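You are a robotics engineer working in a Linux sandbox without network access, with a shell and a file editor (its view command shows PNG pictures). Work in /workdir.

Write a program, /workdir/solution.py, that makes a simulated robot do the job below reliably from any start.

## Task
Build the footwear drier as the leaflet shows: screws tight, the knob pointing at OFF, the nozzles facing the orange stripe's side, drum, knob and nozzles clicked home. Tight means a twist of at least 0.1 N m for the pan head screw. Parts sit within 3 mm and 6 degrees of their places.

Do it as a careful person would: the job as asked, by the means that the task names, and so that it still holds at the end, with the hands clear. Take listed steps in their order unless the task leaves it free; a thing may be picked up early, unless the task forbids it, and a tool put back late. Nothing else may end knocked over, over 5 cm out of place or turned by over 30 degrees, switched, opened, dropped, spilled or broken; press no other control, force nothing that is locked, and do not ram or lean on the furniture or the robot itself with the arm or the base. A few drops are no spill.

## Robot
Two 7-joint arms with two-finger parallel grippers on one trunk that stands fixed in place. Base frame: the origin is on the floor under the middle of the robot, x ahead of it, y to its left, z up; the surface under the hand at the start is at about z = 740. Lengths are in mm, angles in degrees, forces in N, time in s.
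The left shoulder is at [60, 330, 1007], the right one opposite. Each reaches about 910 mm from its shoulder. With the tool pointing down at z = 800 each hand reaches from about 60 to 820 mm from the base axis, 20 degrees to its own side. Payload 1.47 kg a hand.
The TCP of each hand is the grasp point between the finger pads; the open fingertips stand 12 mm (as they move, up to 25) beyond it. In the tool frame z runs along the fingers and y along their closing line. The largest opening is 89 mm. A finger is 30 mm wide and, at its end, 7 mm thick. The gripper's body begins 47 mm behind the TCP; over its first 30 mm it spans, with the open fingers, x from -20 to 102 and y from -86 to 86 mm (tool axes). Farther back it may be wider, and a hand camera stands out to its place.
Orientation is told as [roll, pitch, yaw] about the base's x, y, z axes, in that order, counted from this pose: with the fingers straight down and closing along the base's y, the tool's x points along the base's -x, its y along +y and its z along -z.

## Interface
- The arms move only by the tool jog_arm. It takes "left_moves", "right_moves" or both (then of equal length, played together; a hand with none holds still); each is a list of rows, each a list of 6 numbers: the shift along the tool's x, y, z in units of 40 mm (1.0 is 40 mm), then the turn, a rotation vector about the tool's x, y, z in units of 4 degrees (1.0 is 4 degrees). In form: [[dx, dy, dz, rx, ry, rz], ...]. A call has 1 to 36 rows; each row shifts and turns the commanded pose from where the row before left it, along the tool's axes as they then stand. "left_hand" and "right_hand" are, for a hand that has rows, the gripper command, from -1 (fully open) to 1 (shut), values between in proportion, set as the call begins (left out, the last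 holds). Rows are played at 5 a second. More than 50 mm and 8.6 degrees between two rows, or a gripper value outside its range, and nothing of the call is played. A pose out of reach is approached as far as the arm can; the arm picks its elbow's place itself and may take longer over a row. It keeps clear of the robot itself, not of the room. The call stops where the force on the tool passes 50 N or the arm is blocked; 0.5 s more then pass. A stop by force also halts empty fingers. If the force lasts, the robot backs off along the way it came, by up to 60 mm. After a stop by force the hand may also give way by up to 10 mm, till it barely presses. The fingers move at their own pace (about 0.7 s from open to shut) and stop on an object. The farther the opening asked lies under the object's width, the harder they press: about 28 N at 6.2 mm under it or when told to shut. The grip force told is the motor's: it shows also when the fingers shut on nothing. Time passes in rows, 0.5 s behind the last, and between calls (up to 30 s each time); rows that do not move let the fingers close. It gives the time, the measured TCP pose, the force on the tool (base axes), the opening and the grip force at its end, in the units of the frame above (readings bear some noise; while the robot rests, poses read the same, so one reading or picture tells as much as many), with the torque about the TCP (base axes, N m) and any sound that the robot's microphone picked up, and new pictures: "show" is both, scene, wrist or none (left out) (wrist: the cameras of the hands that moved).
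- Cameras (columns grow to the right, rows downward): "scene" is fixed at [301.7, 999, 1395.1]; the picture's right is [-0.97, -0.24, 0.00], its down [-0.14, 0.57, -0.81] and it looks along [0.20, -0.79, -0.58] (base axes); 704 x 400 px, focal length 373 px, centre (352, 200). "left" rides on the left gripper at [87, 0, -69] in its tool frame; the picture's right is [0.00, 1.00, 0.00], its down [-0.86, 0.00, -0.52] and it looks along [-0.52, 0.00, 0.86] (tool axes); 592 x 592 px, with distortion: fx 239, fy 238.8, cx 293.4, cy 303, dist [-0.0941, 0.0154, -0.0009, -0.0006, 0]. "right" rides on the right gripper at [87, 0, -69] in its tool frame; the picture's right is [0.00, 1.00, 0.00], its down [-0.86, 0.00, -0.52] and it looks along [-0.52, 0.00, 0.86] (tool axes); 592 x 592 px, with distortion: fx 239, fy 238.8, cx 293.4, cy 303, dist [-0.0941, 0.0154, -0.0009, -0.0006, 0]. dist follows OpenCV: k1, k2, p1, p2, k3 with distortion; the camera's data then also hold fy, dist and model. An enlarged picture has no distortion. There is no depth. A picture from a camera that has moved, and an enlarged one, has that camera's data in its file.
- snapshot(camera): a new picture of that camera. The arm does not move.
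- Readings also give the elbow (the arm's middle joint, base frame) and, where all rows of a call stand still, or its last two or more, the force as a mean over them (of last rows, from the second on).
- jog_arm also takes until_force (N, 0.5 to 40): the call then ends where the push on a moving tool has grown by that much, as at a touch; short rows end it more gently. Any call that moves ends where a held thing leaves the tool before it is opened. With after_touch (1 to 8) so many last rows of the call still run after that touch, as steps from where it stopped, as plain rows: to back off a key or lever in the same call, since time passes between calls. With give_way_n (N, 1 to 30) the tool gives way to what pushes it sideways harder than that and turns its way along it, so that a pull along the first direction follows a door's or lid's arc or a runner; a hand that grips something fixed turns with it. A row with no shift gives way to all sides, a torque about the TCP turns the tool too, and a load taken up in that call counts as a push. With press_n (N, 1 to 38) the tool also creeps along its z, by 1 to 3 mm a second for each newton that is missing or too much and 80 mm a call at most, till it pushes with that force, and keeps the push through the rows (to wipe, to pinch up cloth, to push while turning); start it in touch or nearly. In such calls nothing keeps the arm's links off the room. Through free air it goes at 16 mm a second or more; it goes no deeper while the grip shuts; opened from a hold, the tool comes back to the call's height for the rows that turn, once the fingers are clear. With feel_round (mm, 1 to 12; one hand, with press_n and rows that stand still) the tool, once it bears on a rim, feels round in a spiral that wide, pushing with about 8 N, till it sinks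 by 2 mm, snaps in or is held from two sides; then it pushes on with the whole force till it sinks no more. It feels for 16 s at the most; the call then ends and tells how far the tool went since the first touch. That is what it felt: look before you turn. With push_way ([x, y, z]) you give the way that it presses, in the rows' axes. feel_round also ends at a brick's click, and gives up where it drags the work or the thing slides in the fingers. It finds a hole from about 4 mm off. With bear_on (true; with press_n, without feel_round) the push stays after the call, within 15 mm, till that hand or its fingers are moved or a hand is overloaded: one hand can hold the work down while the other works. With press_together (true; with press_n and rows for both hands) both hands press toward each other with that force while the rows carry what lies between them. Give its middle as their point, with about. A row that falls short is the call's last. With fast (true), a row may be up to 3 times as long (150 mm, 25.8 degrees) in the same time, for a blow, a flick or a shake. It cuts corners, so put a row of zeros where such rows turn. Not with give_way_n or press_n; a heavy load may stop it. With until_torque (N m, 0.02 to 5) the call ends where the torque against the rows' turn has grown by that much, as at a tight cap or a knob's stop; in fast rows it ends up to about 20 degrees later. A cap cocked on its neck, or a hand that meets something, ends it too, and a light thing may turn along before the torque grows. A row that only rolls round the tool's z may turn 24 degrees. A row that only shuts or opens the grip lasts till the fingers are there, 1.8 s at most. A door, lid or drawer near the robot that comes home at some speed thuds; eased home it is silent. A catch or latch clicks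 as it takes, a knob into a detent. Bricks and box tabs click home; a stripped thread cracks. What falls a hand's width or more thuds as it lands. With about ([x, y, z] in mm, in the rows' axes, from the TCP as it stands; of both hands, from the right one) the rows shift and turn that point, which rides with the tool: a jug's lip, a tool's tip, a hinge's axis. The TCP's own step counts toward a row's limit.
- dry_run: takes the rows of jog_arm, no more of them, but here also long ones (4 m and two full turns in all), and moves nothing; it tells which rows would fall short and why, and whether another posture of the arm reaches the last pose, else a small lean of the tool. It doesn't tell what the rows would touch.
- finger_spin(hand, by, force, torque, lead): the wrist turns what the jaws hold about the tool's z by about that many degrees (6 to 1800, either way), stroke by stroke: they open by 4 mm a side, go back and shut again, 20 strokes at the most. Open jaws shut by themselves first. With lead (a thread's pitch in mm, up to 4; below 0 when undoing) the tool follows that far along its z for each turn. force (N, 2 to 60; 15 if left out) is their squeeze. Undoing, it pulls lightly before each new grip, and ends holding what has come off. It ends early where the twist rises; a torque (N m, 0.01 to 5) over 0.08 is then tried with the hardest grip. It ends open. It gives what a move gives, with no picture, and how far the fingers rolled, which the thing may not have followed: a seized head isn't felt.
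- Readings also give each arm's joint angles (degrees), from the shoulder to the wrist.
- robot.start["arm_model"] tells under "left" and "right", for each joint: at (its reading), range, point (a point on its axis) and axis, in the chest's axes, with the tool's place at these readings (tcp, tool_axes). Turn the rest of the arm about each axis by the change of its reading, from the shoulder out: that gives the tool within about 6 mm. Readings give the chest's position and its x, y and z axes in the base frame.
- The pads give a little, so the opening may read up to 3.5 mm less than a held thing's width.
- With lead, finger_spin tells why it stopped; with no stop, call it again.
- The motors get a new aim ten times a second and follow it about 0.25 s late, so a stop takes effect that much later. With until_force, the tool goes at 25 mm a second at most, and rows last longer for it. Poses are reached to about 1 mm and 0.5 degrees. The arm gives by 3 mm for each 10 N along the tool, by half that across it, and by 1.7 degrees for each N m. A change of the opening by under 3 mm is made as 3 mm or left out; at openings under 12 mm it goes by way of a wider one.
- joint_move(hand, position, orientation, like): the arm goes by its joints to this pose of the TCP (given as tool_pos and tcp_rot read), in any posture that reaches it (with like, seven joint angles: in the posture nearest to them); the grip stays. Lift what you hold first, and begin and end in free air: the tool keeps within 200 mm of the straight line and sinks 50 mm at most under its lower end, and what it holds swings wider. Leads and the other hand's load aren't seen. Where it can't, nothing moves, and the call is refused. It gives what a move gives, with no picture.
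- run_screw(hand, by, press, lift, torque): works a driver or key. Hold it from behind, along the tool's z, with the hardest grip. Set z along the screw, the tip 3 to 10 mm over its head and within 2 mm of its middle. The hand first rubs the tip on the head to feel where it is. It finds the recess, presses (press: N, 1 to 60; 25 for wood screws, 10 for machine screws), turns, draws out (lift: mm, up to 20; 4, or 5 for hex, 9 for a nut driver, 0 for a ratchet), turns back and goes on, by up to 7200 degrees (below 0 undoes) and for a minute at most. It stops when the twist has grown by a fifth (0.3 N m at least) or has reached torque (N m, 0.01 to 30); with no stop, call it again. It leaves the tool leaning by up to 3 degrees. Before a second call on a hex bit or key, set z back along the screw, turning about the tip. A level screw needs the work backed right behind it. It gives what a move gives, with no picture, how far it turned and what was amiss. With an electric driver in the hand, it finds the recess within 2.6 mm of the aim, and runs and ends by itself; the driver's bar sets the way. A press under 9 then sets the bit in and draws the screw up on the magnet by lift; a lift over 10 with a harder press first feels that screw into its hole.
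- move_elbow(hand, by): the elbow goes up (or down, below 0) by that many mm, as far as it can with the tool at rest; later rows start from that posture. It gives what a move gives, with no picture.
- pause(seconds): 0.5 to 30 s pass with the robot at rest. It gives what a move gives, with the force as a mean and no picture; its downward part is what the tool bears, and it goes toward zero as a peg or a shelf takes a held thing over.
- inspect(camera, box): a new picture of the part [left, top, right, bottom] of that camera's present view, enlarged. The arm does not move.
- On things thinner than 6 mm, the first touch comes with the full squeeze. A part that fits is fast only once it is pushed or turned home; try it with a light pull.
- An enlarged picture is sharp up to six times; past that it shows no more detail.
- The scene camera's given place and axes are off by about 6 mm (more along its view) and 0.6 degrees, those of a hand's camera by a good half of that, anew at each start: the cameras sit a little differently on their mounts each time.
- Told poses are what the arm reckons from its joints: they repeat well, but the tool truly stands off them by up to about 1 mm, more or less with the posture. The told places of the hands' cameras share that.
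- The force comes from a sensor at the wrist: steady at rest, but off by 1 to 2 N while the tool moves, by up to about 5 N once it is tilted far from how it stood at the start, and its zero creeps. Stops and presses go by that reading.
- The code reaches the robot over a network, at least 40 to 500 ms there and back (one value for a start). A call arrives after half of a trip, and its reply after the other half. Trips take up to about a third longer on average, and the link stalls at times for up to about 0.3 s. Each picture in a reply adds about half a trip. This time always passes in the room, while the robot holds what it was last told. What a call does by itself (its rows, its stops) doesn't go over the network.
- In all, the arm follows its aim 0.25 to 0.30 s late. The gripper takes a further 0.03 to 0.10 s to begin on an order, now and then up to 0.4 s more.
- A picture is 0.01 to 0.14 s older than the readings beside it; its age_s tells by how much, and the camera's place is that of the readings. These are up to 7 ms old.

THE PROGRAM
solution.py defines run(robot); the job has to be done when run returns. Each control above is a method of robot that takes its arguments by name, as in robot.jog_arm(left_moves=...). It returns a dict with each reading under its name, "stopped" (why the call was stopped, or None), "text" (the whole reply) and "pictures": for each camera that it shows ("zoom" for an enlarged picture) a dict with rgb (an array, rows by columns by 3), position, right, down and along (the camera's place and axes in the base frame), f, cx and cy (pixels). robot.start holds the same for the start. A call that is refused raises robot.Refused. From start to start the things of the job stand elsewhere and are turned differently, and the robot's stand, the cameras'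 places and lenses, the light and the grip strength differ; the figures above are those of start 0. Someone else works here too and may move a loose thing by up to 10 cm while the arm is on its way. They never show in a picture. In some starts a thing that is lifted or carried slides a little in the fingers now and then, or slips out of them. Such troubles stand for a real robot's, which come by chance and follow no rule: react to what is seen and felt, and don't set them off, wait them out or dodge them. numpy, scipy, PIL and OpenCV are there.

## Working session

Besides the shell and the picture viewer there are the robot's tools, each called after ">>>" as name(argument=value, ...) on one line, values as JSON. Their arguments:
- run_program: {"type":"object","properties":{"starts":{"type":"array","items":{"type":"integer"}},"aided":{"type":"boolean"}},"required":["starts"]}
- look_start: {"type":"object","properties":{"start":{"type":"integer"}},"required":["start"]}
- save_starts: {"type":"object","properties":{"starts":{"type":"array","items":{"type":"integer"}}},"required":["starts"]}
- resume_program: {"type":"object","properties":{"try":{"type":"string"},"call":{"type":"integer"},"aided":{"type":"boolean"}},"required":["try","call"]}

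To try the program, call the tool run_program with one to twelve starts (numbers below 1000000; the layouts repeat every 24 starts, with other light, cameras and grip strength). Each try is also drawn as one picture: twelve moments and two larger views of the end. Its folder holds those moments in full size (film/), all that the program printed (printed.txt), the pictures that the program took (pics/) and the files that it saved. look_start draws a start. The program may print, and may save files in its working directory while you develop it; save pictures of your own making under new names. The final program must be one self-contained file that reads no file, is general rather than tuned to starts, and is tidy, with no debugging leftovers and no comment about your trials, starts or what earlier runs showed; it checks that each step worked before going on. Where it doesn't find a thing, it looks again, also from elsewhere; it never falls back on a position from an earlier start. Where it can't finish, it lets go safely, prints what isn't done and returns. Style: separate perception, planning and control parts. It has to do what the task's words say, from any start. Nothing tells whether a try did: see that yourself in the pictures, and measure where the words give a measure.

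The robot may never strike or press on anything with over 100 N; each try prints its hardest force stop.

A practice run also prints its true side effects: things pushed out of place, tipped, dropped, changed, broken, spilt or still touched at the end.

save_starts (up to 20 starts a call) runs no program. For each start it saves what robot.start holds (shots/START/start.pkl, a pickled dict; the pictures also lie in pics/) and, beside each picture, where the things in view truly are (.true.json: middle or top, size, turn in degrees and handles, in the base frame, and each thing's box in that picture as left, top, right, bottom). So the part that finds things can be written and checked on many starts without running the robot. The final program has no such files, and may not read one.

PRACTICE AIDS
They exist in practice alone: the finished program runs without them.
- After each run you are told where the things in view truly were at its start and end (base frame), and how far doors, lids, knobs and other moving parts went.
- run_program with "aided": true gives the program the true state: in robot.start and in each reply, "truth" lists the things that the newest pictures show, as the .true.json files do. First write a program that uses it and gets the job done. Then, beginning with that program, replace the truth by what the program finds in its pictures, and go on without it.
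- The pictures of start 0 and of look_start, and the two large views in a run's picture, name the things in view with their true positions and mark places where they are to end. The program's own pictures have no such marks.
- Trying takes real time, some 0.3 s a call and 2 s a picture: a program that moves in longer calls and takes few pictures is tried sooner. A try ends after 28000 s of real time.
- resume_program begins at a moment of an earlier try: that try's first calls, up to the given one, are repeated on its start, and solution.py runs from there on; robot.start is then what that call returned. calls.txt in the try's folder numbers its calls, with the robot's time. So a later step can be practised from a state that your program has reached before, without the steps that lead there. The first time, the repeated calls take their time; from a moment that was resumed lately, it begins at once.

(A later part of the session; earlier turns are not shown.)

```bash
cd /workdir; cat dev/src/50_planning.py
```

```text
# ======================================================================================================
# PLANNING
# ======================================================================================================

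HAND_DOWN = np.diag([-1.0, 1.0, -1.0])          # the tool's axes where roll, pitch and yaw read zero
CAMERA = np.array([87, 0, -69])                 # where a hand's camera sits, in the tool's frame
HOVER = 70                                      # from this far above a grip the hand takes its last look


def pointing_down(place, yaw=180, lean=0):
    """A tool pose. At yaw 180 the camera is on the far side; a lean raises the camera's side."""
    return shift(*place) @ turn(Z, yaw) @ turn(Y, lean) @ frame(HAND_DOWN)


def excess(value, easy, limit):
    """A cost that is zero up to the easy value, rises to one at the limit, and is infinite beyond it."""
    share = np.maximum((value - easy) / (limit - easy), 0)
    return np.where(share > 1, np.inf, share ** 2)


def dots(a, b):
    return (a * b).sum(-1, keepdims=True)


def likeness(tools, poses, reach):
    """For each pose of the tool, how many of the other poses are much like it."""
    return sum(norm((tools - pose)[:, :3] / (0.6, 0.6, 0.6, reach), axis=(1, 2)) < 1 for pose in poses)


class Posture:
    """How an arm stands, with its elbow up, when its tool is at each of the given poses."""

    UPPER_ARM, FOREARM, KINK, WRIST, HAND = 298, 351, np.radians(12.7), 76, 247

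    def __init__(self, shoulder, tools):
        along = tools[:, :3, 2]
        flange = tools[:, :3, 3] - self.HAND * along - shoulder
        forearm = unit(flange * (1, 1, 0))
        for _ in range(4):
            outward = unit(forearm - dots(forearm, along) * along)
            wrist = flange - self.WRIST * outward
            stretch = norm(wrist, axis=1, keepdims=True)
            way = wrist / stretch
            up = unit(Z - way[:, 2:] * way)
            ahead = (self.UPPER_ARM ** 2 - self.FOREARM ** 2 + stretch ** 2) / (2 * stretch)
            height = np.sqrt(np.maximum(self.UPPER_ARM ** 2 - ahead ** 2, 0))
            dip = np.arctan2(height, stretch - ahead) + self.KINK
            forearm = np.cos(dip) * way - np.sin(dip) * up
        under = -np.sin(dip) * way - np.cos(dip) * up
        self.wrist, self.elbow = shoulder + wrist, shoulder + ahead * way + height * up
        self.flange, self.hinge = shoulder + flange, np.cross(along, outward)
        self.stretch = stretch[:, 0]
        other_shoulder = shoulder * (1, -1, 1)
        self.crossing = norm(np.array([self.wrist, self.flange]) - other_shoulder, axis=2).min(0)
        self.bend = np.degrees(np.arccos(np.clip(dots(forearm, along), -1, 1)))[:, 0]
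        self.roll = np.degrees(np.arctan2(np.abs(dots(np.cross(forearm, under), along)), dots(under, along)))[:, 0]
        self.twist = np.degrees(np.arctan2(dots(outward, tools[:, :3, 1]), dots(outward, tools[:, :3, 0])))[:, 0]

    def strain(self, lenient=0):
        """The cost of each posture, leaving out the twist of the last joint."""
        return (2 * excess(self.stretch, 570, 647) + 3 * excess(self.stretch, 632, 644 + 2 * lenient)
                + excess(-self.stretch, -300, -240 + 30 * lenient) + excess(-self.crossing, -300, -215 + 20 * lenient)
                + excess(-self.bend, -35, -12 + 6 * lenient) + excess(self.bend, 115, 140 + 10 * lenient)
                + excess(self.roll, 80, 115 + 15 * lenient))

    def cost(self):
        return self.strain() + excess(np.abs(self.twist), 100, 150) + np.abs(self.twist) / 600

    def links(self):
        """Points along and across the forearm and the wrist."""
        points = [self.wrist + share * (self.elbow - self.wrist) + side * self.hinge
                  for share, side in ((0, 0), (0, 50), (0, -50), (0.15, 0), (0.25, 45), (0.25, -45), (0.3, 0), (0.45, 0))]
        return np.stack([*points, self.flange], axis=1)


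@functools.cache
def hand_cloud(opening, shut_to=None):
    """Points on the hand, the corners first, and for each the margin (see Relief) that it must keep."""
    solids = hand_shape(opening).solids
    parts = [(solid, 5, 1) for solid in solids[:4]] + [(solid, 8, 2) for solid in solids[4:8]] + [(solids[8], 16, 3)]
    parts += [(Solid(corners), 18, 3) for corners in (box((30, 107), (-15, 15), (-150, -62)),
                                                      box((-55, -30), (-17, 17), (-118, -80)),
                                                      lathe((50, -160), (50, -210), sides=8))]
    if shut_to is not None:
        parts += [(solid, 8, 1) for solid in hand_shape(shut_to).solids[:2]]
    clouds = [(solid.corners, margin) for solid, _, margin in parts]
    clouds += [(solid.skin(spacing), margin) for solid, spacing, margin in parts]
    return (np.vstack([points for points, _ in clouds]).astype(np.float32),
            np.concatenate([np.full(len(points), margin) for points, margin in clouds]))


def lowering_cost(relief, tools, cloud):
    """The cost of lowering the hand straight down to each pose: infinite if it would touch something."""
    (points, margins), tools = cloud, tools.astype(np.float32)
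    cost = np.full(len(tools), np.inf)
    likely = np.flatnonzero(relief.room(carry_all(tools, points[:80]), margins[:80])[0] > 0)
    for part in np.array_split(likely, 1 + len(likely) // 200):
        least, more, most = relief.room(carry_all(tools[part], points), margins, margins + 1, margins + 2)
        cost[part] = np.where(least > 0, 0.8 * (more < 0) + 0.3 * (most < 0), np.inf)
    return cost


def free_ground(relief, world):
    """Points on the table, and how far each lies from all things and from the table's edge."""
    xs, ys = (corner + Relief.CELL * np.arange(0, size, 2) for corner, size in zip(Relief.CORNER, Relief.SIZE))
    points = box(xs, ys, (TABLE,))
    bare = relief.maps[2, ::2, ::2] < TABLE + 4
    bare &= world.open_ground(points).reshape(bare.shape)
    return points, 2 * Relief.CELL * cv2.distanceTransform(bare.astype(np.uint8), cv2.DIST_L2, 5).ravel() + 4


def curve(shoulder, start, end, long_way, bulge):
    """Poses from start to end that turn about the vertical. A bulge draws them toward an easy, upright posture."""
    change = end[:3, :3] @ start[:3, :3].T
    yaw = np.degrees(np.arctan2(change[1, 0] - change[0, 1], change[0, 0] + change[1, 1]))
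    tilt = Rotation.from_matrix(turn(Z, -yaw)[:3, :3] @ change).as_rotvec()
    yaw -= np.copysign(360, yaw) * long_way
    count = max(gap(start, end)[0] / 22, (abs(yaw) + np.degrees(norm(tilt))) / 5, 20 * bulge, 1)
    share = np.linspace(0, 1, int(np.ceil(count)) + 1)[:, None]
    turns = Rotation.from_rotvec(share * np.radians(yaw) * Z) * Rotation.from_rotvec(share * tilt)
    axes = turns.as_matrix() @ start[:3, :3]
    places = start[:3, 3] + share * (end - start)[:3, 3]
    pull, outward = bulge * np.sin(np.pi * share), (places - shoulder) * (1, 1, 0)
    poses = np.tile(np.eye(4), (len(share), 1, 1))
    poses[:, :3, :3] = Rotation.from_rotvec(pull * np.cross(axes[:, :, 2], -Z)).as_matrix() @ axes
    poses[:, :3, 3] = places + pull * (450 * unit(outward) - outward)
    return poses


def route(shoulder, relief, start, end, points, twist=None):
    """Poses that take the points (of hand and load) from straight above start to straight above end, or None."""
    margins = (Relief.WIDE, Relief.SAGGING), (Relief.WIDE, Relief.FOREARM), (Relief.NARROW, Relief.FOREARM)
    for (hand_margin, arm_margin), bulge in itertools.product(margins, (0, 0.4, 0.8)):
        for long_way in (False, True):
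            poses = curve(shoulder, start, end, long_way, bulge)
            lifts = np.maximum(-relief.room(carry_all(poses, points), hand_margin)[0],
                               -relief.room(Posture(shoulder, poses).links(), arm_margin)[0]).clip(0)
            steps = np.abs(np.subtract.outer(np.arange(len(poses)), np.arange(len(poses))))
            poses[:, 2, 3] += (lifts - 25 * np.maximum(steps - 1, 0)).max(1)
            posture = Posture(shoulder, poses)
            twists = np.unwrap(posture.twist, period=360)
            twists += 0 if twist is None else 360 * np.round((twist - twists[0]) / 360)
            strain = np.isinf(posture.strain(lenient=1)) | (np.abs(twists) > max(163, abs(twists[0]) + 1))
            if not strain[2:].any() and not strain[-1] and posture.stretch.max() < 647:
                return poses
    return None


def load_points(kind, grip):
    """Points on a held part, in the tool's frame."""
    return carry(inv(grip), kind.shape.skin[:400])


class Grips:
    """Ways to hold a thing: tool poses in its own frame, with their widths and costs."""

    PADS = [(0, 22, 0), (0, 13, 0.1), (0, 6.5, 0.4), (0, 4, 0.8), (9, 6, 0.9), (-9, 6, 0.9), (11.5, 2.7, 1.6),
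            (-11.5, 2.7, 1.6)]                  # where a pad touches: off its middle, back from its tip; and the cost

    def __init__(self, poses, widths, costs):
        self.poses, self.widths, self.costs = np.array(poses), np.array(widths), np.array(costs)

    @classmethod
    @functools.cache
    def of(cls, kind):
        """All the grips at its pinches with which the open hand keeps clear of the thing itself."""
        skin, grips = kind.shape.skin[:max(100, len(kind.shape.skin) // 8)], []
        for point, line, width, cost in kind.pinches:
            down = unit(np.cross(line, np.cross(-Z if abs(line[2]) < 0.99 else X, line)))
            pinch = frame(np.c_[np.cross(line, down), line, down], point)
            for (side, back, pad_cost), angle in itertools.product(cls.PADS, np.arange(0, 360, 11.25)):
                grip = pinch @ turn(Y, angle) @ shift(-side, 0, back - fingertip(width))
                points = carry(inv(grip), skin)
                near = points[points[:, 2] < fingertip(width) + 5]
                if (hand_shape(pick_opening(width)).distance(near) > np.where(near[:, 2] < -30, 5, 0.5)).all():
                    for tool in (grip, grip @ turn(Z, 180)):
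                        tip_hidden = kind is DRIVER and angle_between(carry(tool, CAMERA) - point, Z) < 30
                        grips.append((tool, width, cost + pad_cost + 3 * tip_hidden))
        return cls(*zip(*grips))


def pick_opening(width):
    return round(min(width + np.clip(0.4 * width, 8, 14), 88))


def release_opening(width):
    return round(max(width + 8, 14))


Move = collections.namedtuple("Move", "cost arm thing start grip width goal final", defaults=[False])
Move.__doc__ = "An arm takes a thing by a grip from its pose at the start to a goal, which is final if it is its seat."


class Planner:
    """Chooses how to move one thing. It shuns the tool poses at which something has gone wrong."""

    RELAY = 1.5                                 # the cost of setting a thing down on the way

    def __init__(self, world, thing, arms, shunned=(), grips=None, ignored=()):
        self.world, self.thing, self.arms, self.shunned = world, thing, arms, shunned
        self.kind, self.around = thing.kind, Relief(world.besides(thing, *ignored))
        if thing.base in arms:
            self.grips = Grips([inv(thing.local)], [thing.base.opening], [0])
            self.starts, self.picks = thing.pose[None], {thing.base: np.zeros((1, 1))}
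        else:
            sunk = -self.around.room(thing.corners()[None], 0)[0][0]
            self.grips = grips or Grips.of(self.kind)
            self.starts = shift(z=sunk if 0 < sunk < 1.5 else 0) @ thing.pose @ self.kind.spins
            self.picks = {arm: self.rate(arm, self.starts, HOVER, picking=True) + self.grips.costs for arm in arms}

    def rate(self, arm, poses, rise, picking=False, wanted=True):
        """The cost of each wanted grip at each pose of the thing, if the hand comes down by rise."""
        grips, relief, ups = self.grips, self.around, poses[:, 2, :3]
        slant, sink = ups @ grips.poses[:, :3, 1].T, -ups @ grips.poses[:, :3, 2].T
        steepest = 0.2 if self.kind.is_at_rest(poses[0]) else 0.4
        which, grip = np.nonzero((np.abs(slant) < steepest) & (sink > 0.42) & wanted)
        tools = poses[which] @ grips.poses[grip]
        low = Posture(arm.shoulder, tools)
        cost = np.maximum(low.cost(), Posture(arm.shoulder, moved(tools, rise * Z)).cost())
        cost += 3.5 * (1 - sink[which, grip]) + 20 * slant[which, grip] ** 2 + 3 * np.maximum(-tools[:, 2, 0], 0)
        cost[relief.room(low.links(), Relief.FOREARM)[0] < 0] = np.inf
        cost += 1.5 * likeness(tools, self.shunned, 60)
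        for width in np.unique(grips.widths):
            some = np.flatnonzero((grips.widths[grip] == width) & np.isfinite(cost))
            opening = pick_opening(width) if picking else release_opening(width)
            cost[some] += lowering_cost(relief, tools[some], hand_cloud(opening, round(width)))
        costs = np.full(slant.shape, np.inf)
        costs[which, grip] = cost
        return costs

    def can_pick(self, arm):
        """Which of the grips the arm can take where the thing is now."""
        return np.isfinite(self.picks[arm]).any(0)

    def can_pick_any(self, arm):
        return self.can_pick(arm).any()

    def _move(self, arm, goals, places, rise):
        """The cheapest move to one of the goals for which there is a route."""
        picks, grips = self.picks[arm], self.grips
        totals = picks.min(0) + places.min(0)
        for index in np.argsort(totals)[:4]:
            if np.isfinite(totals[index]):
                start, goal = self.starts[picks[:, index].argmin()], goals[places[:, index].argmin()]
                grip, width = grips.poses[index], grips.widths[index]
                points = np.vstack([hand_cloud(round(width))[0][::3], load_points(self.kind, grip)])
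                if route(arm.shoulder, self.around, start @ grip, shift(z=rise) @ goal @ grip, points) is not None:
                    return Move(totals[index], arm, self.thing, start, grip, width, goal)
        return None

    def _spots(self, arms, keep_out=()):
        """Free places on the table that these arms reach, and their costs; the best come first."""
        relief = Relief([*self.world.besides(self.thing), *keep_out]) if keep_out else self.around
        points, room = free_ground(relief, self.world)
        span = norm(self.kind.shape.corners - self.kind.heart, axis=1).max()
        room = room - (span / 2 if self.kind in PIPES else span)
        distances = np.array([norm((points - arm.shoulder)[:, :2], axis=1) for arm in arms])
        cost = (2.5 * excess(-room, -110, -8) + norm(points - self.thing.heart, axis=1) / 1500
                + excess(-self.world.inset(points), -110, -40)
                + (excess(distances, 620, 780) + excess(-distances, -420, -300)).sum(0))
        while np.isfinite(cost.min()):
            spot = points[cost.argmin()]
            yield spot, cost.min()
            cost[norm(points - spot, axis=1) < 80] = np.inf

    def _stands(self, arm, spot, wanted, picking=False):
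        """The poses in which the thing can stand at a spot, and for each of them the cost of each wanted grip."""
        stands = shift(*spot) @ np.vstack(self.kind.stands)
        costs = self.rate(arm, (stands[:, None] @ self.kind.spins).reshape(-1, 4, 4), HOVER, picking, wanted)
        return stands, costs.reshape(len(stands), len(self.kind.spins), -1)

    def _set_down(self, arm, spot, sequels):
        """The move that stands the thing at a spot so that it and its sequel (a cost for each stand) are cheapest."""
        stands, places = self._stands(arm, spot, self.can_pick(arm))
        totals = (places.min(1) + self.picks[arm].min(0)).min(1) + sequels
        for index in np.argsort(totals)[:3]:
            move = np.isfinite(totals[index]) and self._move(arm, stands[index] @ self.kind.spins, places[index], HOVER)
            if move:
                return move._replace(cost=totals[index])
        return None

    def _sequels(self, arm, spot, seats):
        """For each stand at a spot, the cost of going on to the seat: at once, or after standing the thing upright."""
        ends = seats + self.grips.costs
        upright = np.vstack(self.kind.stands)[:, 2, 2] > 0.99
        righting = np.full(len(ends), np.inf)
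        if upright.any() and not upright.all():
            righting = self._stands(arm, spot, True)[1][upright].min((0, 1)) + self.grips.costs + 2 * self.RELAY
        picks = self._stands(arm, spot, np.isfinite(np.minimum(ends, righting)), picking=True)[1].min(1)
        return self.RELAY + np.minimum((picks + ends).min(1), np.where(upright, np.inf, (picks + righting).min(1)))

    def aside(self, keep_out=()):
        """A move to any free place, upright if that can be."""
        tilts = 1 - np.vstack(self.kind.stands)[:, 2, 2]
        return cheapest(self._set_down(arm, spot, cost + 2 * tilts) for arm in filter(self.can_pick_any, self.picks)
                        for spot, cost in itertools.islice(self._spots([arm], keep_out), 4))

    def anyhow(self):
        """A move that lowers the held thing onto a free place, turned just as it is."""
        arm, thing = self.thing.base, self.thing
        lowest = min(thing.corners()[:, 2].min(), carry(arm.pose, hand_cloud(round(arm.opening))[0])[:, 2].min())
        for spot, cost in self._spots([arm]):
            goal = shift(*(spot - (*thing.heart[:2], lowest))) @ thing.pose
            return Move(cost, arm, thing, thing.pose, inv(thing.local), arm.opening, goal)
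        return None

    def direct(self, home, rise):
        """The move that takes the thing home with one grip."""
        homes = home @ self.kind.spins
        best = cheapest(self._move(arm, homes, self.rate(arm, homes, rise, wanted=self.can_pick(arm)), rise)
                        for arm in self.picks)
        return best and best._replace(final=True)

    def toward(self, home, rise):
        """The move that takes the thing home, or the first of the moves that do so by way of the table."""
        best = self.direct(home, rise)
        if best and best.cost < 4.5:
            return best
        seats = {arm: self.rate(arm, home @ self.kind.spins, rise) for arm in self.arms}
        pairs = [(first, second, self._spots({first, second})) for first in filter(self.can_pick_any, self.picks)
                 for second in self.arms if np.isfinite(seats[second]).any()]
        for tried in range(20):
            for first, second, spots in pairs:
                for spot, cost in itertools.islice(spots, 1):
                    sequels = cost + self._sequels(second, spot, seats[second].min(0))
                    if np.isfinite(sequels).any():
                        best = cheapest([best, self._set_down(first, spot, sequels)])
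            if best and tried >= 3:
                break
        return best


def cheapest(moves):
    return min(filter(None, moves), key=lambda move: move.cost, default=None)


def plan_clearing(world, thing, arms, shunned, home, rise):
    """A move that takes away one of the loose things which keep this one from being brought home."""
    near = sorted((other for other in world.loose() if other is not thing),
                  key=lambda other: min(norm((other.heart - place)[:2]) for place in (thing.heart, home[:3, 3]))
                  - other.heart[2])
    for count in range(1, min(len(near), 8) + 1):
        wanted = Planner(world, thing, arms, shunned, ignored=near[:count]).toward(home, rise)
        if wanted:
            hands = [Body(hand_shape(88), pose @ wanted.grip) for pose in (wanted.start, wanted.goal)]
            moves = (Planner(world, other, arms, shunned).aside(hands) for other in reversed(near[:count]))
            return next(filter(None, moves), None)
    return None


Stroke = collections.namedtuple("Stroke", "cost arm thing start end on_top")
Stroke.__doc__ = "An arm's shut fingertips go from the start to the end: on top of a thing, or else behind it."


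@functools.cache
def on_fingertips():
    """Poses of the shut hand, upright and leaning, in which the lowest spot of its fingertips is at the origin."""
    leans = [np.eye(4), *(turn(bearing(way), lean) for way in range(0, 360, 45) for lean in (18, 32))]
    poses = np.array([lean @ pointing_down((0, 0, 0), yaw) for lean in leans for yaw in range(0, 360, 45)])
    ends = carry_all(poses, box((-14, 14), (-5, 5), (fingertip(0),)))
    return moved(poses, -np.array([end[end[:, 2] < end[:, 2].min() + 1].mean(0) for end in ends]))


def plan_stroke(world, thing, arms, shunned):
    """A stroke that brings a thing, which no grip fits, to more open ground: a push from behind, or a drag from above."""
    around, everything = Relief(world.besides(thing)), Relief(world.besides())
    skin, (points, margins) = thing.skin()[:300], hand_cloud(0)
    steps = np.arange(0, thing.shape.radius + 20, 4)
    tips, backs = shifted(on_fingertips(), np.outer(steps, -X)), np.repeat(steps, len(on_fingertips()))
    strokes, lengths = [], np.arange(10, 61, 10)
    for angle in range(0, 360, 20):
        way = bearing(angle)
        slid = skin + lengths[:, None, None] * way
        free = np.cumprod((around.room(slid, 0)[0] > -3) & (world.inset(slid).min(1) > 30)) > 0
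        if not free.any():
            continue
        crowded = np.mean(around.room(slid[free][:, :, None], Relief.WIDE)[0] < -20, axis=1) - lengths[free] / 200
        tools = shift(*thing.heart) @ turn(Z, angle) @ tips
        lifts = 1 - everything.room(carry_all(tools, points), margins)[0]
        tools, depth = moved(tools, lifts[:, None] * Z), skin[:, 2].max() - thing.heart[2] - lifts
        ends = moved(tools, np.outer(lengths[free][crowded.argmin()] + 10 * (backs > 0), way))
        costs = np.where(backs == 0, 3 + excess(-depth, 3, 6), excess(-depth, -12, -3) + backs / 100)
        costs += 3 * crowded.min() + 4 * (1 + tools[:, 2, 2]) + likeness(tools, shunned, 30)
        for share in (0.3, 0.6, 1):
            some = np.isfinite(costs)
            costs[some] += lowering_cost(around, moved(tools + share * (ends - tools), 2 * Z)[some], hand_cloud(0))
        for arm in arms:
            posture = Posture(arm.shoulder, tools)
            total = np.where(around.room(posture.links(), Relief.FOREARM)[0] > 0, costs + posture.cost(), np.inf)
            if np.isfinite(total.min()):
                best = total.argmin()
                strokes.append(Stroke(total[best], arm, thing, tools[best], ends[best], backs[best] == 0))
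    return cheapest(strokes)


def case_place(world, shoulder):
    """Where the case should stand so that an upright tool reaches all of it, and the things that are in the way."""
    case = world.one(CASE)
    steps = box(np.arange(-300, 61, 15), np.arange(-210, 301, 15), np.arange(-90, 91, 15))
    shares = np.linspace(0, 1, 7)
    turns = {yaw: np.array([about(case.pose[:3, 3], turn(Z, yaw * share)) @ case.pose for share in shares])
             for yaw in np.unique(steps[:, 2])}
    paths = moved(np.array([turns[yaw] for yaw in steps[:, 2]]), shares[:, None] * (steps * (1, 1, 0))[:, None])
    work = carry_all(paths[:, -1], np.array([(*place, 0) for place in SOCKETS + SCREW_HOLES]))
    reach = norm((work - shoulder)[..., :2], axis=2)
    cost = (1.5 * excess(reach.max(1), 560, 622) + excess(-reach.min(1), -380, -320) + norm(steps[:, :2], axis=1) / 150
            + np.abs(steps[:, 2]) / 25 + 1.5 * steps.any(1)
            + excess(-world.inset(carry_all(paths[:, -1], slab((220, 170, 0)))).min(1), -25, -4))
    paths, cost = paths[np.isfinite(cost)], cost[np.isfinite(cost)]
    in_the_way = {}
    for thing in world.besides(case):
        corners = thing.shape.corners[::1 + len(thing.shape.corners) // 40]
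        points = carry(thing.pose, np.vstack([thing.shape.skin[:60], corners]))
        if thing.kind is EASEL:
            points = carry(thing.pose, box((0,), np.arange(-212, 213, 10), (0,)))
        local = np.abs(carry_all(inv(paths).reshape(-1, 4, 4).astype(np.float32), points.astype(np.float32))[..., :2])
        room = np.maximum(local[..., 0] - 110, local[..., 1] - 85).min(1).reshape(len(paths), -1)
        if thing in world.loose():
            in_the_way[thing] = ((room.min(1) < np.clip(room[:, 0] - 1, 3, 12))
                                 | (room[:, -1] < np.minimum(room[:, 0] - 1, 25)))
            cost += in_the_way[thing] * (5 if thing.kind is PLATE else 1.5)
        else:
            cost[room.min(1) < np.minimum(room[:, 0] - 1, 20)] = np.inf
        if thing.kind is DRIVER:
            cost += 3 * excess(-room[:, -1], -120, -30)
    if not np.isfinite(cost).any():
        return case.pose[None], []
    return paths[cost.argmin()], [thing for thing, hit in in_the_way.items() if hit[cost.argmin()]]


def plan_drag(world, arm, path, shunned):
    """The grip on the case's wall with which to draw it along the path."""
    planner = Planner(world, world.one(CASE), [arm], shunned)
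    grips = planner.grips
    pulls = carry(path[0], grips.poses[:, :3, 3]) - path[0][:3, 3]
    lever = np.abs(np.cross(pulls, unit((path[-1] - path[0])[:3, 3]))[:, 2])
    totals = (planner.picks[arm][0] + planner.rate(arm, path[1:], HOVER, picking=True).max(0)
              + lever / 60 + excess(grips.poses[:, 2, 2], -1, -0.9))
    best = totals.argmin()
    if np.isfinite(totals[best]):
        return Move(totals[best], arm, planner.thing, path[0], grips.poses[best], grips.widths[best], path[-1])
    return None


def plan_press(arms, relief, point):
    """The arm and the upright pose with which shut fingertips press on a point."""
    tools = np.array([pointing_down(point + fingertip(0) * Z, yaw) for yaw in range(0, 360, 15)])
    costs = np.array([Posture(arm.shoulder, moved(tools, 25 * Z)).cost() for arm in arms])
    costs += lowering_cost(relief, moved(tools, 10 * Z), hand_cloud(0))
    arm, tool = np.unravel_index(costs.argmin(), costs.shape)
    return (arms[arm], tools[tool]) if np.isfinite(costs.min()) else (None, None)


def plan_view(world, thing, arms, shunned, earlier):
    """The arm and the pose from which its camera sees a thing well, and otherwise than from the earlier eyes."""
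    others, skin = world.besides(thing), carry(thing.pose, thing.shape.skin[:40])
    relief, points = Relief(world.besides() + [thing], world.safe_floor()), hand_cloud(88)[0][::3]
    turns = np.array([pointing_down((0, 0, 0), yaw, lean) for yaw in range(0, 360, 30) for lean in (0, 15, 30, 45)])
    options = []
    for arm, extra in itertools.product(arms, (0, 60, 140)):
        cameras = turns @ arm.mount
        distance = 150 + thing.shape.radius + extra
        eyes = thing.heart - distance * unit(cameras[:, :3, 2] - 0.1 * cameras[:, :3, 1])
        tools = moved(turns, eyes - cameras[:, :3, 3])
        cost = Posture(arm.shoulder, tools).cost() + extra / 100 + 0.5 * arm.parked + 3 * likeness(tools, shunned, 100)
        cost[relief.room(carry_all(tools, points), Relief.WIDE)[0] < 0] = np.inf
        for eye in earlier:
            cost += 2 * np.exp(-norm(eyes - eye, axis=1) / 60)
        options += [(cost[index], arm, tools[index], eyes[index]) for index in np.flatnonzero(np.isfinite(cost))]
    options = sorted(options, key=lambda option: option[0])[:40]
    hidden = [np.any([body.hides(eye, skin) for body in others], axis=0).mean() for *_, eye in options]
    if not options:
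        return None, None
    return options[np.argmin([option[0] + 5 * share for option, share in zip(options, hidden)])][1:3]
```

```bash
cd /workdir; sed -n 1,330p dev/src/65_skills.py
```

```text
class Seat:
    """The place of a part on a base (a thing, or the part in another seat). Heights count from that place.

    entry   the height at which the part meets the seat's rim
    loose   the height at which it comes to rest, before it is clicked or screwed home
    let_go  the height down to which the fingers must be able to follow it, if it can drop the rest of the way
    leeway  by how much it may seem to stand too high, and to tilt, while it is not yet fast
    """

    def __init__(self, kind, base, place, entry, loose=0.0, let_go=None, leeway=(4, 6)):
        self.kind, self._base, self.place = kind, base, place
        self.entry, self.loose, self.let_go, self.leeway = entry, loose, let_go, leeway
        self.thing, self.sunk = None, 0.0       # the part in it, and how far that has been screwed in

    @property
    def base(self):
        return self._base.thing if isinstance(self._base, Seat) else self._base

    @property
    def is_filled(self):
        return self.thing is not None and self.thing.base is self.base is not None

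    @property
    def is_open(self):
        """Whether it is empty, and on a base that is in its place."""
        on_hand = self._base.is_filled if isinstance(self._base, Seat) else self._base.found
        return on_hand and not self.is_filled

    @property
    def home(self):
        return self.base.pose @ self.place

    @property
    def lowest(self):
        return self.loose if self.let_go is None else self.let_go

    @property
    def target(self):
        """The pose to which the hand brings the part."""
        return self.home @ shift(z=self.lowest)

    @property
    def rise(self):
        """How far above the target the hand takes its last look."""
        return self.entry - self.lowest + (37 if self.kind is NOZZLE else 22)

    @property
    def skew(self):
        """The turn that would make its part point the right way."""
        return twist_of(inv(self.thing.pose) @ self.home)[5]

    def holds(self, thing):
        """Whether a part sits in the seat, loose or fast."""
        error = twist_of(inv(self.home) @ self.kind.turned_like(thing.pose, self.home))
        high, tilt = np.maximum(self.leeway, (4, 6)) if thing.fast else self.leeway
        return norm(error[:2]) < 3 and -7 < error[2] < self.loose + high and norm(error[3:5]) < tilt

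    def take(self, thing):
        """Notes that the part is in the seat. One that can turn there keeps its heading."""
        yaw = twist_of(inv(self.home) @ thing.pose)[5] if self.kind in (KNOB, NOZZLE) else 0
        self.thing, thing.base = thing, self.base
        thing.local = self.place @ shift(z=0 if thing.fast else self.loose - self.sunk) @ turn(Z, yaw)


class Hands:
    """The skills of the two arms: looking for things, taking them, and putting them in place."""

    SURVEY = {"left": ((380, 700), (620, 580), (400, 420), (660, 300), (400, 130), (620, 60)),
              "right": ((400, -60), (640, -130), (640, -350), (400, -330))}
    PECKS = [(0, 0), (1, 0), (-1, 0), (0, 1), (0, -1), (2, 0), (-2, 0), (1, 1), (-1, -1), (1, -1), (-1, 1), (3, 0), (-3, 0)]
    TORQUE, RECESS = 0.25, 5                    # N m to which a screw is tightened; how deep the driver sits in its head
    SCREW_NEARER = 0.9                          # how much nearer to the camera a held screw seems than it is

    def __init__(self, robot, world):
        self.world, self.arms = world, [Arm(robot, "left"), Arm(robot, "right")]
        self.shunned = []                               # tool poses at which something has gone wrong
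        self.misses = collections.Counter()             # how often in a row each thing has not been got hold of
        self.pressed = []                               # the parts that have been pressed home
        self.holster_tries = 0                          # how often the screwdriver, as now held, has been taken there
        self.holster = Seat(DRIVER, world.one(JIG), HOLSTERED, entry=73)

    def planner(self, thing, **options):
        return Planner(self.world, thing, self.arms, self.shunned, **options)

    # ---- Travelling ----

    def _route(self, arm, goal, opening):
        points = [hand_cloud(round(width))[0][::3] for width in (arm.opening, opening) if width is not None]
        if arm.load is not None:
            points.append(load_points(arm.load.kind, inv(arm.load.local)))
        relief = Relief(self.world.besides(arm.load), self.world.safe_floor())
        return route(arm.shoulder, relief, arm.aim, goal, np.vstack(points), arm.twist)

    def _follow(self, arm, poses, goal, opening):
        """Straight up, along the poses, and then warily straight down."""
        if gap(arm.aim, poses[0])[0] > 2:
            arm.move(poses[0])
        arm.move(*poses, opening=opening)
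        arm.raise_elbow()
        if gap(arm.aim, goal)[0] > 0.5:
            arm.move(goal, until_force=12)

    def park(self, arm):
        if not arm.parked:
            poses = self._route(arm, arm.parking, None)
            if poses is not None:
                try:
                    self._follow(arm, poses, arm.parking, None)
                except Trouble:
                    if arm.bumped or arm.load is not None:
                        raise
            if gap(arm.pose, arm.parking)[0] > 10 or not arm.raise_elbow() or arm.wound_up:
                arm.unwind(arm.parking)
            arm.parked = True

    def travel(self, arm, goal, opening=None):
        """Takes the hand over all things to the goal. The other arm makes room first."""
        for other in self.arms:
            if other is not arm or (arm.wound_up and arm.load is None):
                self.park(other)
        poses = self._route(arm, goal, opening)
        if poses is None:
            self.park(arm)
            poses = self._route(arm, goal, opening)
        if poses is None:
            raise Trouble(f"the {arm.side} hand has no way to its goal")
        arm.parked = False
        self._follow(arm, poses, goal, opening)

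    # ---- Looking ----

    def look(self, arm, *clouds):
        """The hand's view, and enlarged views of the clouds of points."""
        view = arm.look()
        label_colours(view, arm.table_hue)
        self.world.blank_room(view)
        self.world.notice_gone(view)
        return [view] + [enlarged for points in clouds for enlarged in arm.enlarge(view, points)]

    def survey(self, offset=(0, 0), yaw=180):
        """Views of the whole table, for each arm."""
        views = {arm: [] for arm in self.arms}
        for arm in self.arms:
            for place in self.SURVEY[arm.side]:
                pose = pointing_down((*np.add(place, offset), TABLE + 320), yaw, 28)
                if np.isfinite(Posture(arm.shoulder, pose[None]).strain(lenient=1)[0]):
                    self.travel(arm, pose, Arm.WIDEST)
                    views[arm].append(arm.look())
        return views

    def first_survey(self):
        """Surveys the table, and learns from it how each camera sits and what colour it gives the table."""
        world, by_arm = self.world, self.survey()
        for arm, views in by_arm.items():
            arm.mount = fit_mount(views, arm.mount, arm.opening)
            arm.table_hue = table_hue(views)
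            for view in views:
                label_colours(view, arm.table_hue)
        everything = sum(by_arm.values(), [])
        world.outline_table(everything)
        world.discover(everything, (EASEL, CASE, PLATE, RACK))
        for (arm, views), kinds in zip(by_arm.items(), ((CASE, PLATE), (CASE, RACK))):
            bodies = [thing for thing in world.besides() if thing.kind in kinds]
            if bodies:
                arm.mount = arm.mount @ fit_tilt(bodies, views, inv(arm.mount)[:3, 3])
        for view in everything:
            world.blank_room(view)
        for thing in world.besides():
            thing.pose = Search(thing.kind, everything, world.besides(thing)).refine(thing.pose, 2.0)[0]
        return everything

    def later_survey(self, offset=(0, 0), yaw=180):
        by_arm = self.survey(offset, yaw)
        for arm, views in by_arm.items():
            for view in views:
                label_colours(view, arm.table_hue)
                self.world.blank_room(view)
                self.world.notice_gone(view)
        return sum(by_arm.values(), [])

    def face(self, thing, earlier=()):
        """Brings a hand to see a thing from a good side, other than that of the earlier views. Returns its arm, if any."""
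        for _ in range(3):
            arm, tool = plan_view(self.world, thing, self.arms, self.shunned, [view.eye for view in earlier])
            try:
                if arm is not None:
                    with self.shunning(tool):
                        self.travel(arm, tool, Arm.WIDEST)
                return arm
            except Trouble:
                if any(each.bumped for each in self.arms):
                    raise
        return None

    def overlook(self, thing, earlier, *clouds):
        arm = self.face(thing, earlier)
        return [] if arm is None else self.look(arm, *clouds or [thing.corners()])

    def examine(self, thing):
        """Looks closely at where a thing is thought to be, and from further sides as long as doubt remains."""
        views = self.overlook(thing, []) if thing.kind in (CASE, PLATE) else []
        for _ in range(3):
            earlier, before = views[-2:], thing.heart
            views = earlier + self.overlook(thing, earlier)
            if len(views) == len(earlier):
                return
            merit = self.world.locate(thing, views)
            settled, plain = norm(thing.heart - before) < 15, thing.kind.is_at_rest(thing.pose)
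            if (plain and merit > (World.SURE if settled else 0.72)) or (earlier and settled):
                return

    def comb(self, screw, spot):
        """Looks for a screw round about a spot, in one enlarged view after another, and examines the likeliest finds."""
        screw.pose = moved(screw.pose, spot - screw.heart)
        arm, zooms, finds = self.face(screw), [], []
        if arm is not None:
            view, = self.look(arm)
            for place in self.world.screw_places(screw, view, spot):
                if len(zooms) < 24 and not any(zoom.frames(place, 80) for zoom in zooms):
                    zooms += arm.enlarge(view, place[None])
                    finds.append(ScrewSearch(zooms[-1:], self.world.besides()).best(self.world.over_table))
        for pose, merit in sorted(finds, key=lambda find: -find[1])[:3]:
            if merit > World.FAINT and not screw.found:
                screw.pose = pose
                self.examine(screw)

    def _try_places(self, thing, views, refuted, count):
        """Examines up to so many of the places where the views seem to show a missing thing."""
        for _ in range(count):
            pose, merit = (None, 0) if thing.found else self.world.search(thing, views, away_from(refuted))
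            if merit > 0:
                thing.pose = pose
                self.examine(thing)
                if not thing.found:
                    refuted.append(carry(pose, thing.kind.heart))

    def track_down(self, views):
        """Takes in what the views show of the missing things, and examines the likely places of the rest."""
        case, refuted = self.world.one(CASE), collections.defaultdict(list)
        self.world.discover(views, INVENTORY)
        for thing in self.world.missing():
            self._try_places(thing, views, refuted[thing.kind], 2)
            if thing.kind is SCREW:
                for spot in self.world.screw_haunts():
                    if not thing.found:
                        self.comb(thing, spot)
                self._try_places(thing, views, refuted[SCREW], 4)
            if case.found and not thing.found:
                thing.pose = case.pose @ shift(z=LEDGE)
                self.examine(thing)

    def find_missing(self):
        """Looks for each missing thing where it was last, and then all over the table from new sides."""
        for thing in self.world.missing():
            if thing.local is not None:
                self.examine(thing)
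                if thing.kind is SCREW and not thing.found:
                    self.comb(thing, thing.heart)
        for offset, yaw in (((0, 0), 180), ((-30, 90), 150), ((20, -90), 210)):
            if self.world.missing():
                self.track_down(self.later_survey(offset, yaw))
        if self.world.missing():
            raise Trouble(f"the {self.world.missing()[0].kind.name} cannot be found")

    # ---- Taking and putting ----

    def grasp(self, move):
        """Takes hold of a thing. Returns False, without doing so, if it is not where the move expects it."""
        arm, thing = move.arm, move.thing
        with self.shunning(move.start @ move.grip):
            self.travel(arm, shift(z=HOVER) @ move.start @ move.grip, pick_opening(move.width))
            views = self.look(arm, thing.corners())
            if thing.base is None:
                self.world.locate(thing, views)
            elif not self.world.refit(thing, views):
                raise Trouble(f"the {thing.kind.name} is not where it was")
            start = thing.kind.turned_like(thing.pose, move.start)
            distance, angle = gap(start @ shift(*thing.kind.heart), move.start @ shift(*thing.kind.heart))
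            if not thing.found or distance > 4 or angle > 5:
                if thing.found and thing.base is None and not thing.kind.is_at_rest(thing.pose):
                    self.examine(thing)
                return False
            self.misses[thing] += 1
            self._descend(arm, thing, start @ move.grip)
            arm.set_opening(0)
            least = 2.5 if thing.kind is SCREW else move.width - 4.5            # a screw may be caught by its shank
            if not least < arm.opening < move.width + 3:
                width = arm.opening
                arm.set_opening(pick_opening(move.width))
                raise Trouble(f"the fingers shut to {width:.0f} mm on the {thing.kind.name}")
        error = twist_of(inv(start @ move.grip) @ arm.pose) * (1, 0, 1, 0, 1, 0)        # the pads settle the rest
        thing.base, thing.local, arm.load = arm, inv(move.grip @ pose_of(error)), thing
        self.holster_tries = self.misses[thing] = 0
        return True

    @contextlib.contextmanager
    def shunning(self, tool):
        """Keeps later plans away from this pose of the tool, if trouble arises."""
        try:
            yield
        except Trouble:
            self.shunned.append(tool)
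            raise

    def _descend(self, arm, thing, tool):
        """Lowers the open hand round a thing. Where the fingertips must all but touch the ground, it feels for it."""
        clearance = carry(tool, hand_cloud(round(arm.opening))[0])[:, 2].min() - thing.corners()[:, 2].min()
        arm.move(shift(z=HOVER - 10) @ tool)
        if clearance < 2 and thing.base is None and not arm.touch(shift(z=2) @ tool, 8, 5):
            if arm.touch(shift(z=-clearance - 2.5) @ tool, 3, 0.5) and arm.pose[2, 3] < tool[2, 3] + 2:
                tool = shift(z=arm.pose[2, 3] + max(clearance, 0.8) - tool[2, 3]) @ tool
        arm.touch(tool, 8, 5)
        if gap(arm.pose, tool)[0] > 3:
            arm.bumped = True
            raise Trouble(f"the hand met something on its way down to the {thing.kind.name}")

    def release(self, arm, base=None):
        """Opens the fingers a little and lifts them clear."""
        arm.load.ride_on(base)
        arm.load = None
        arm.set_opening(release_opening(arm.opening + 1))
        arm.rise(10, stride=5)
        arm.rise(HOVER - 10)

    def deliver(self, move, seat=None):
        """Carries the held thing to the move's goal; if it has slid too far for that, it is set down elsewhere."""
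        arm, thing = move.arm, move.thing
        for _ in range(4):
```

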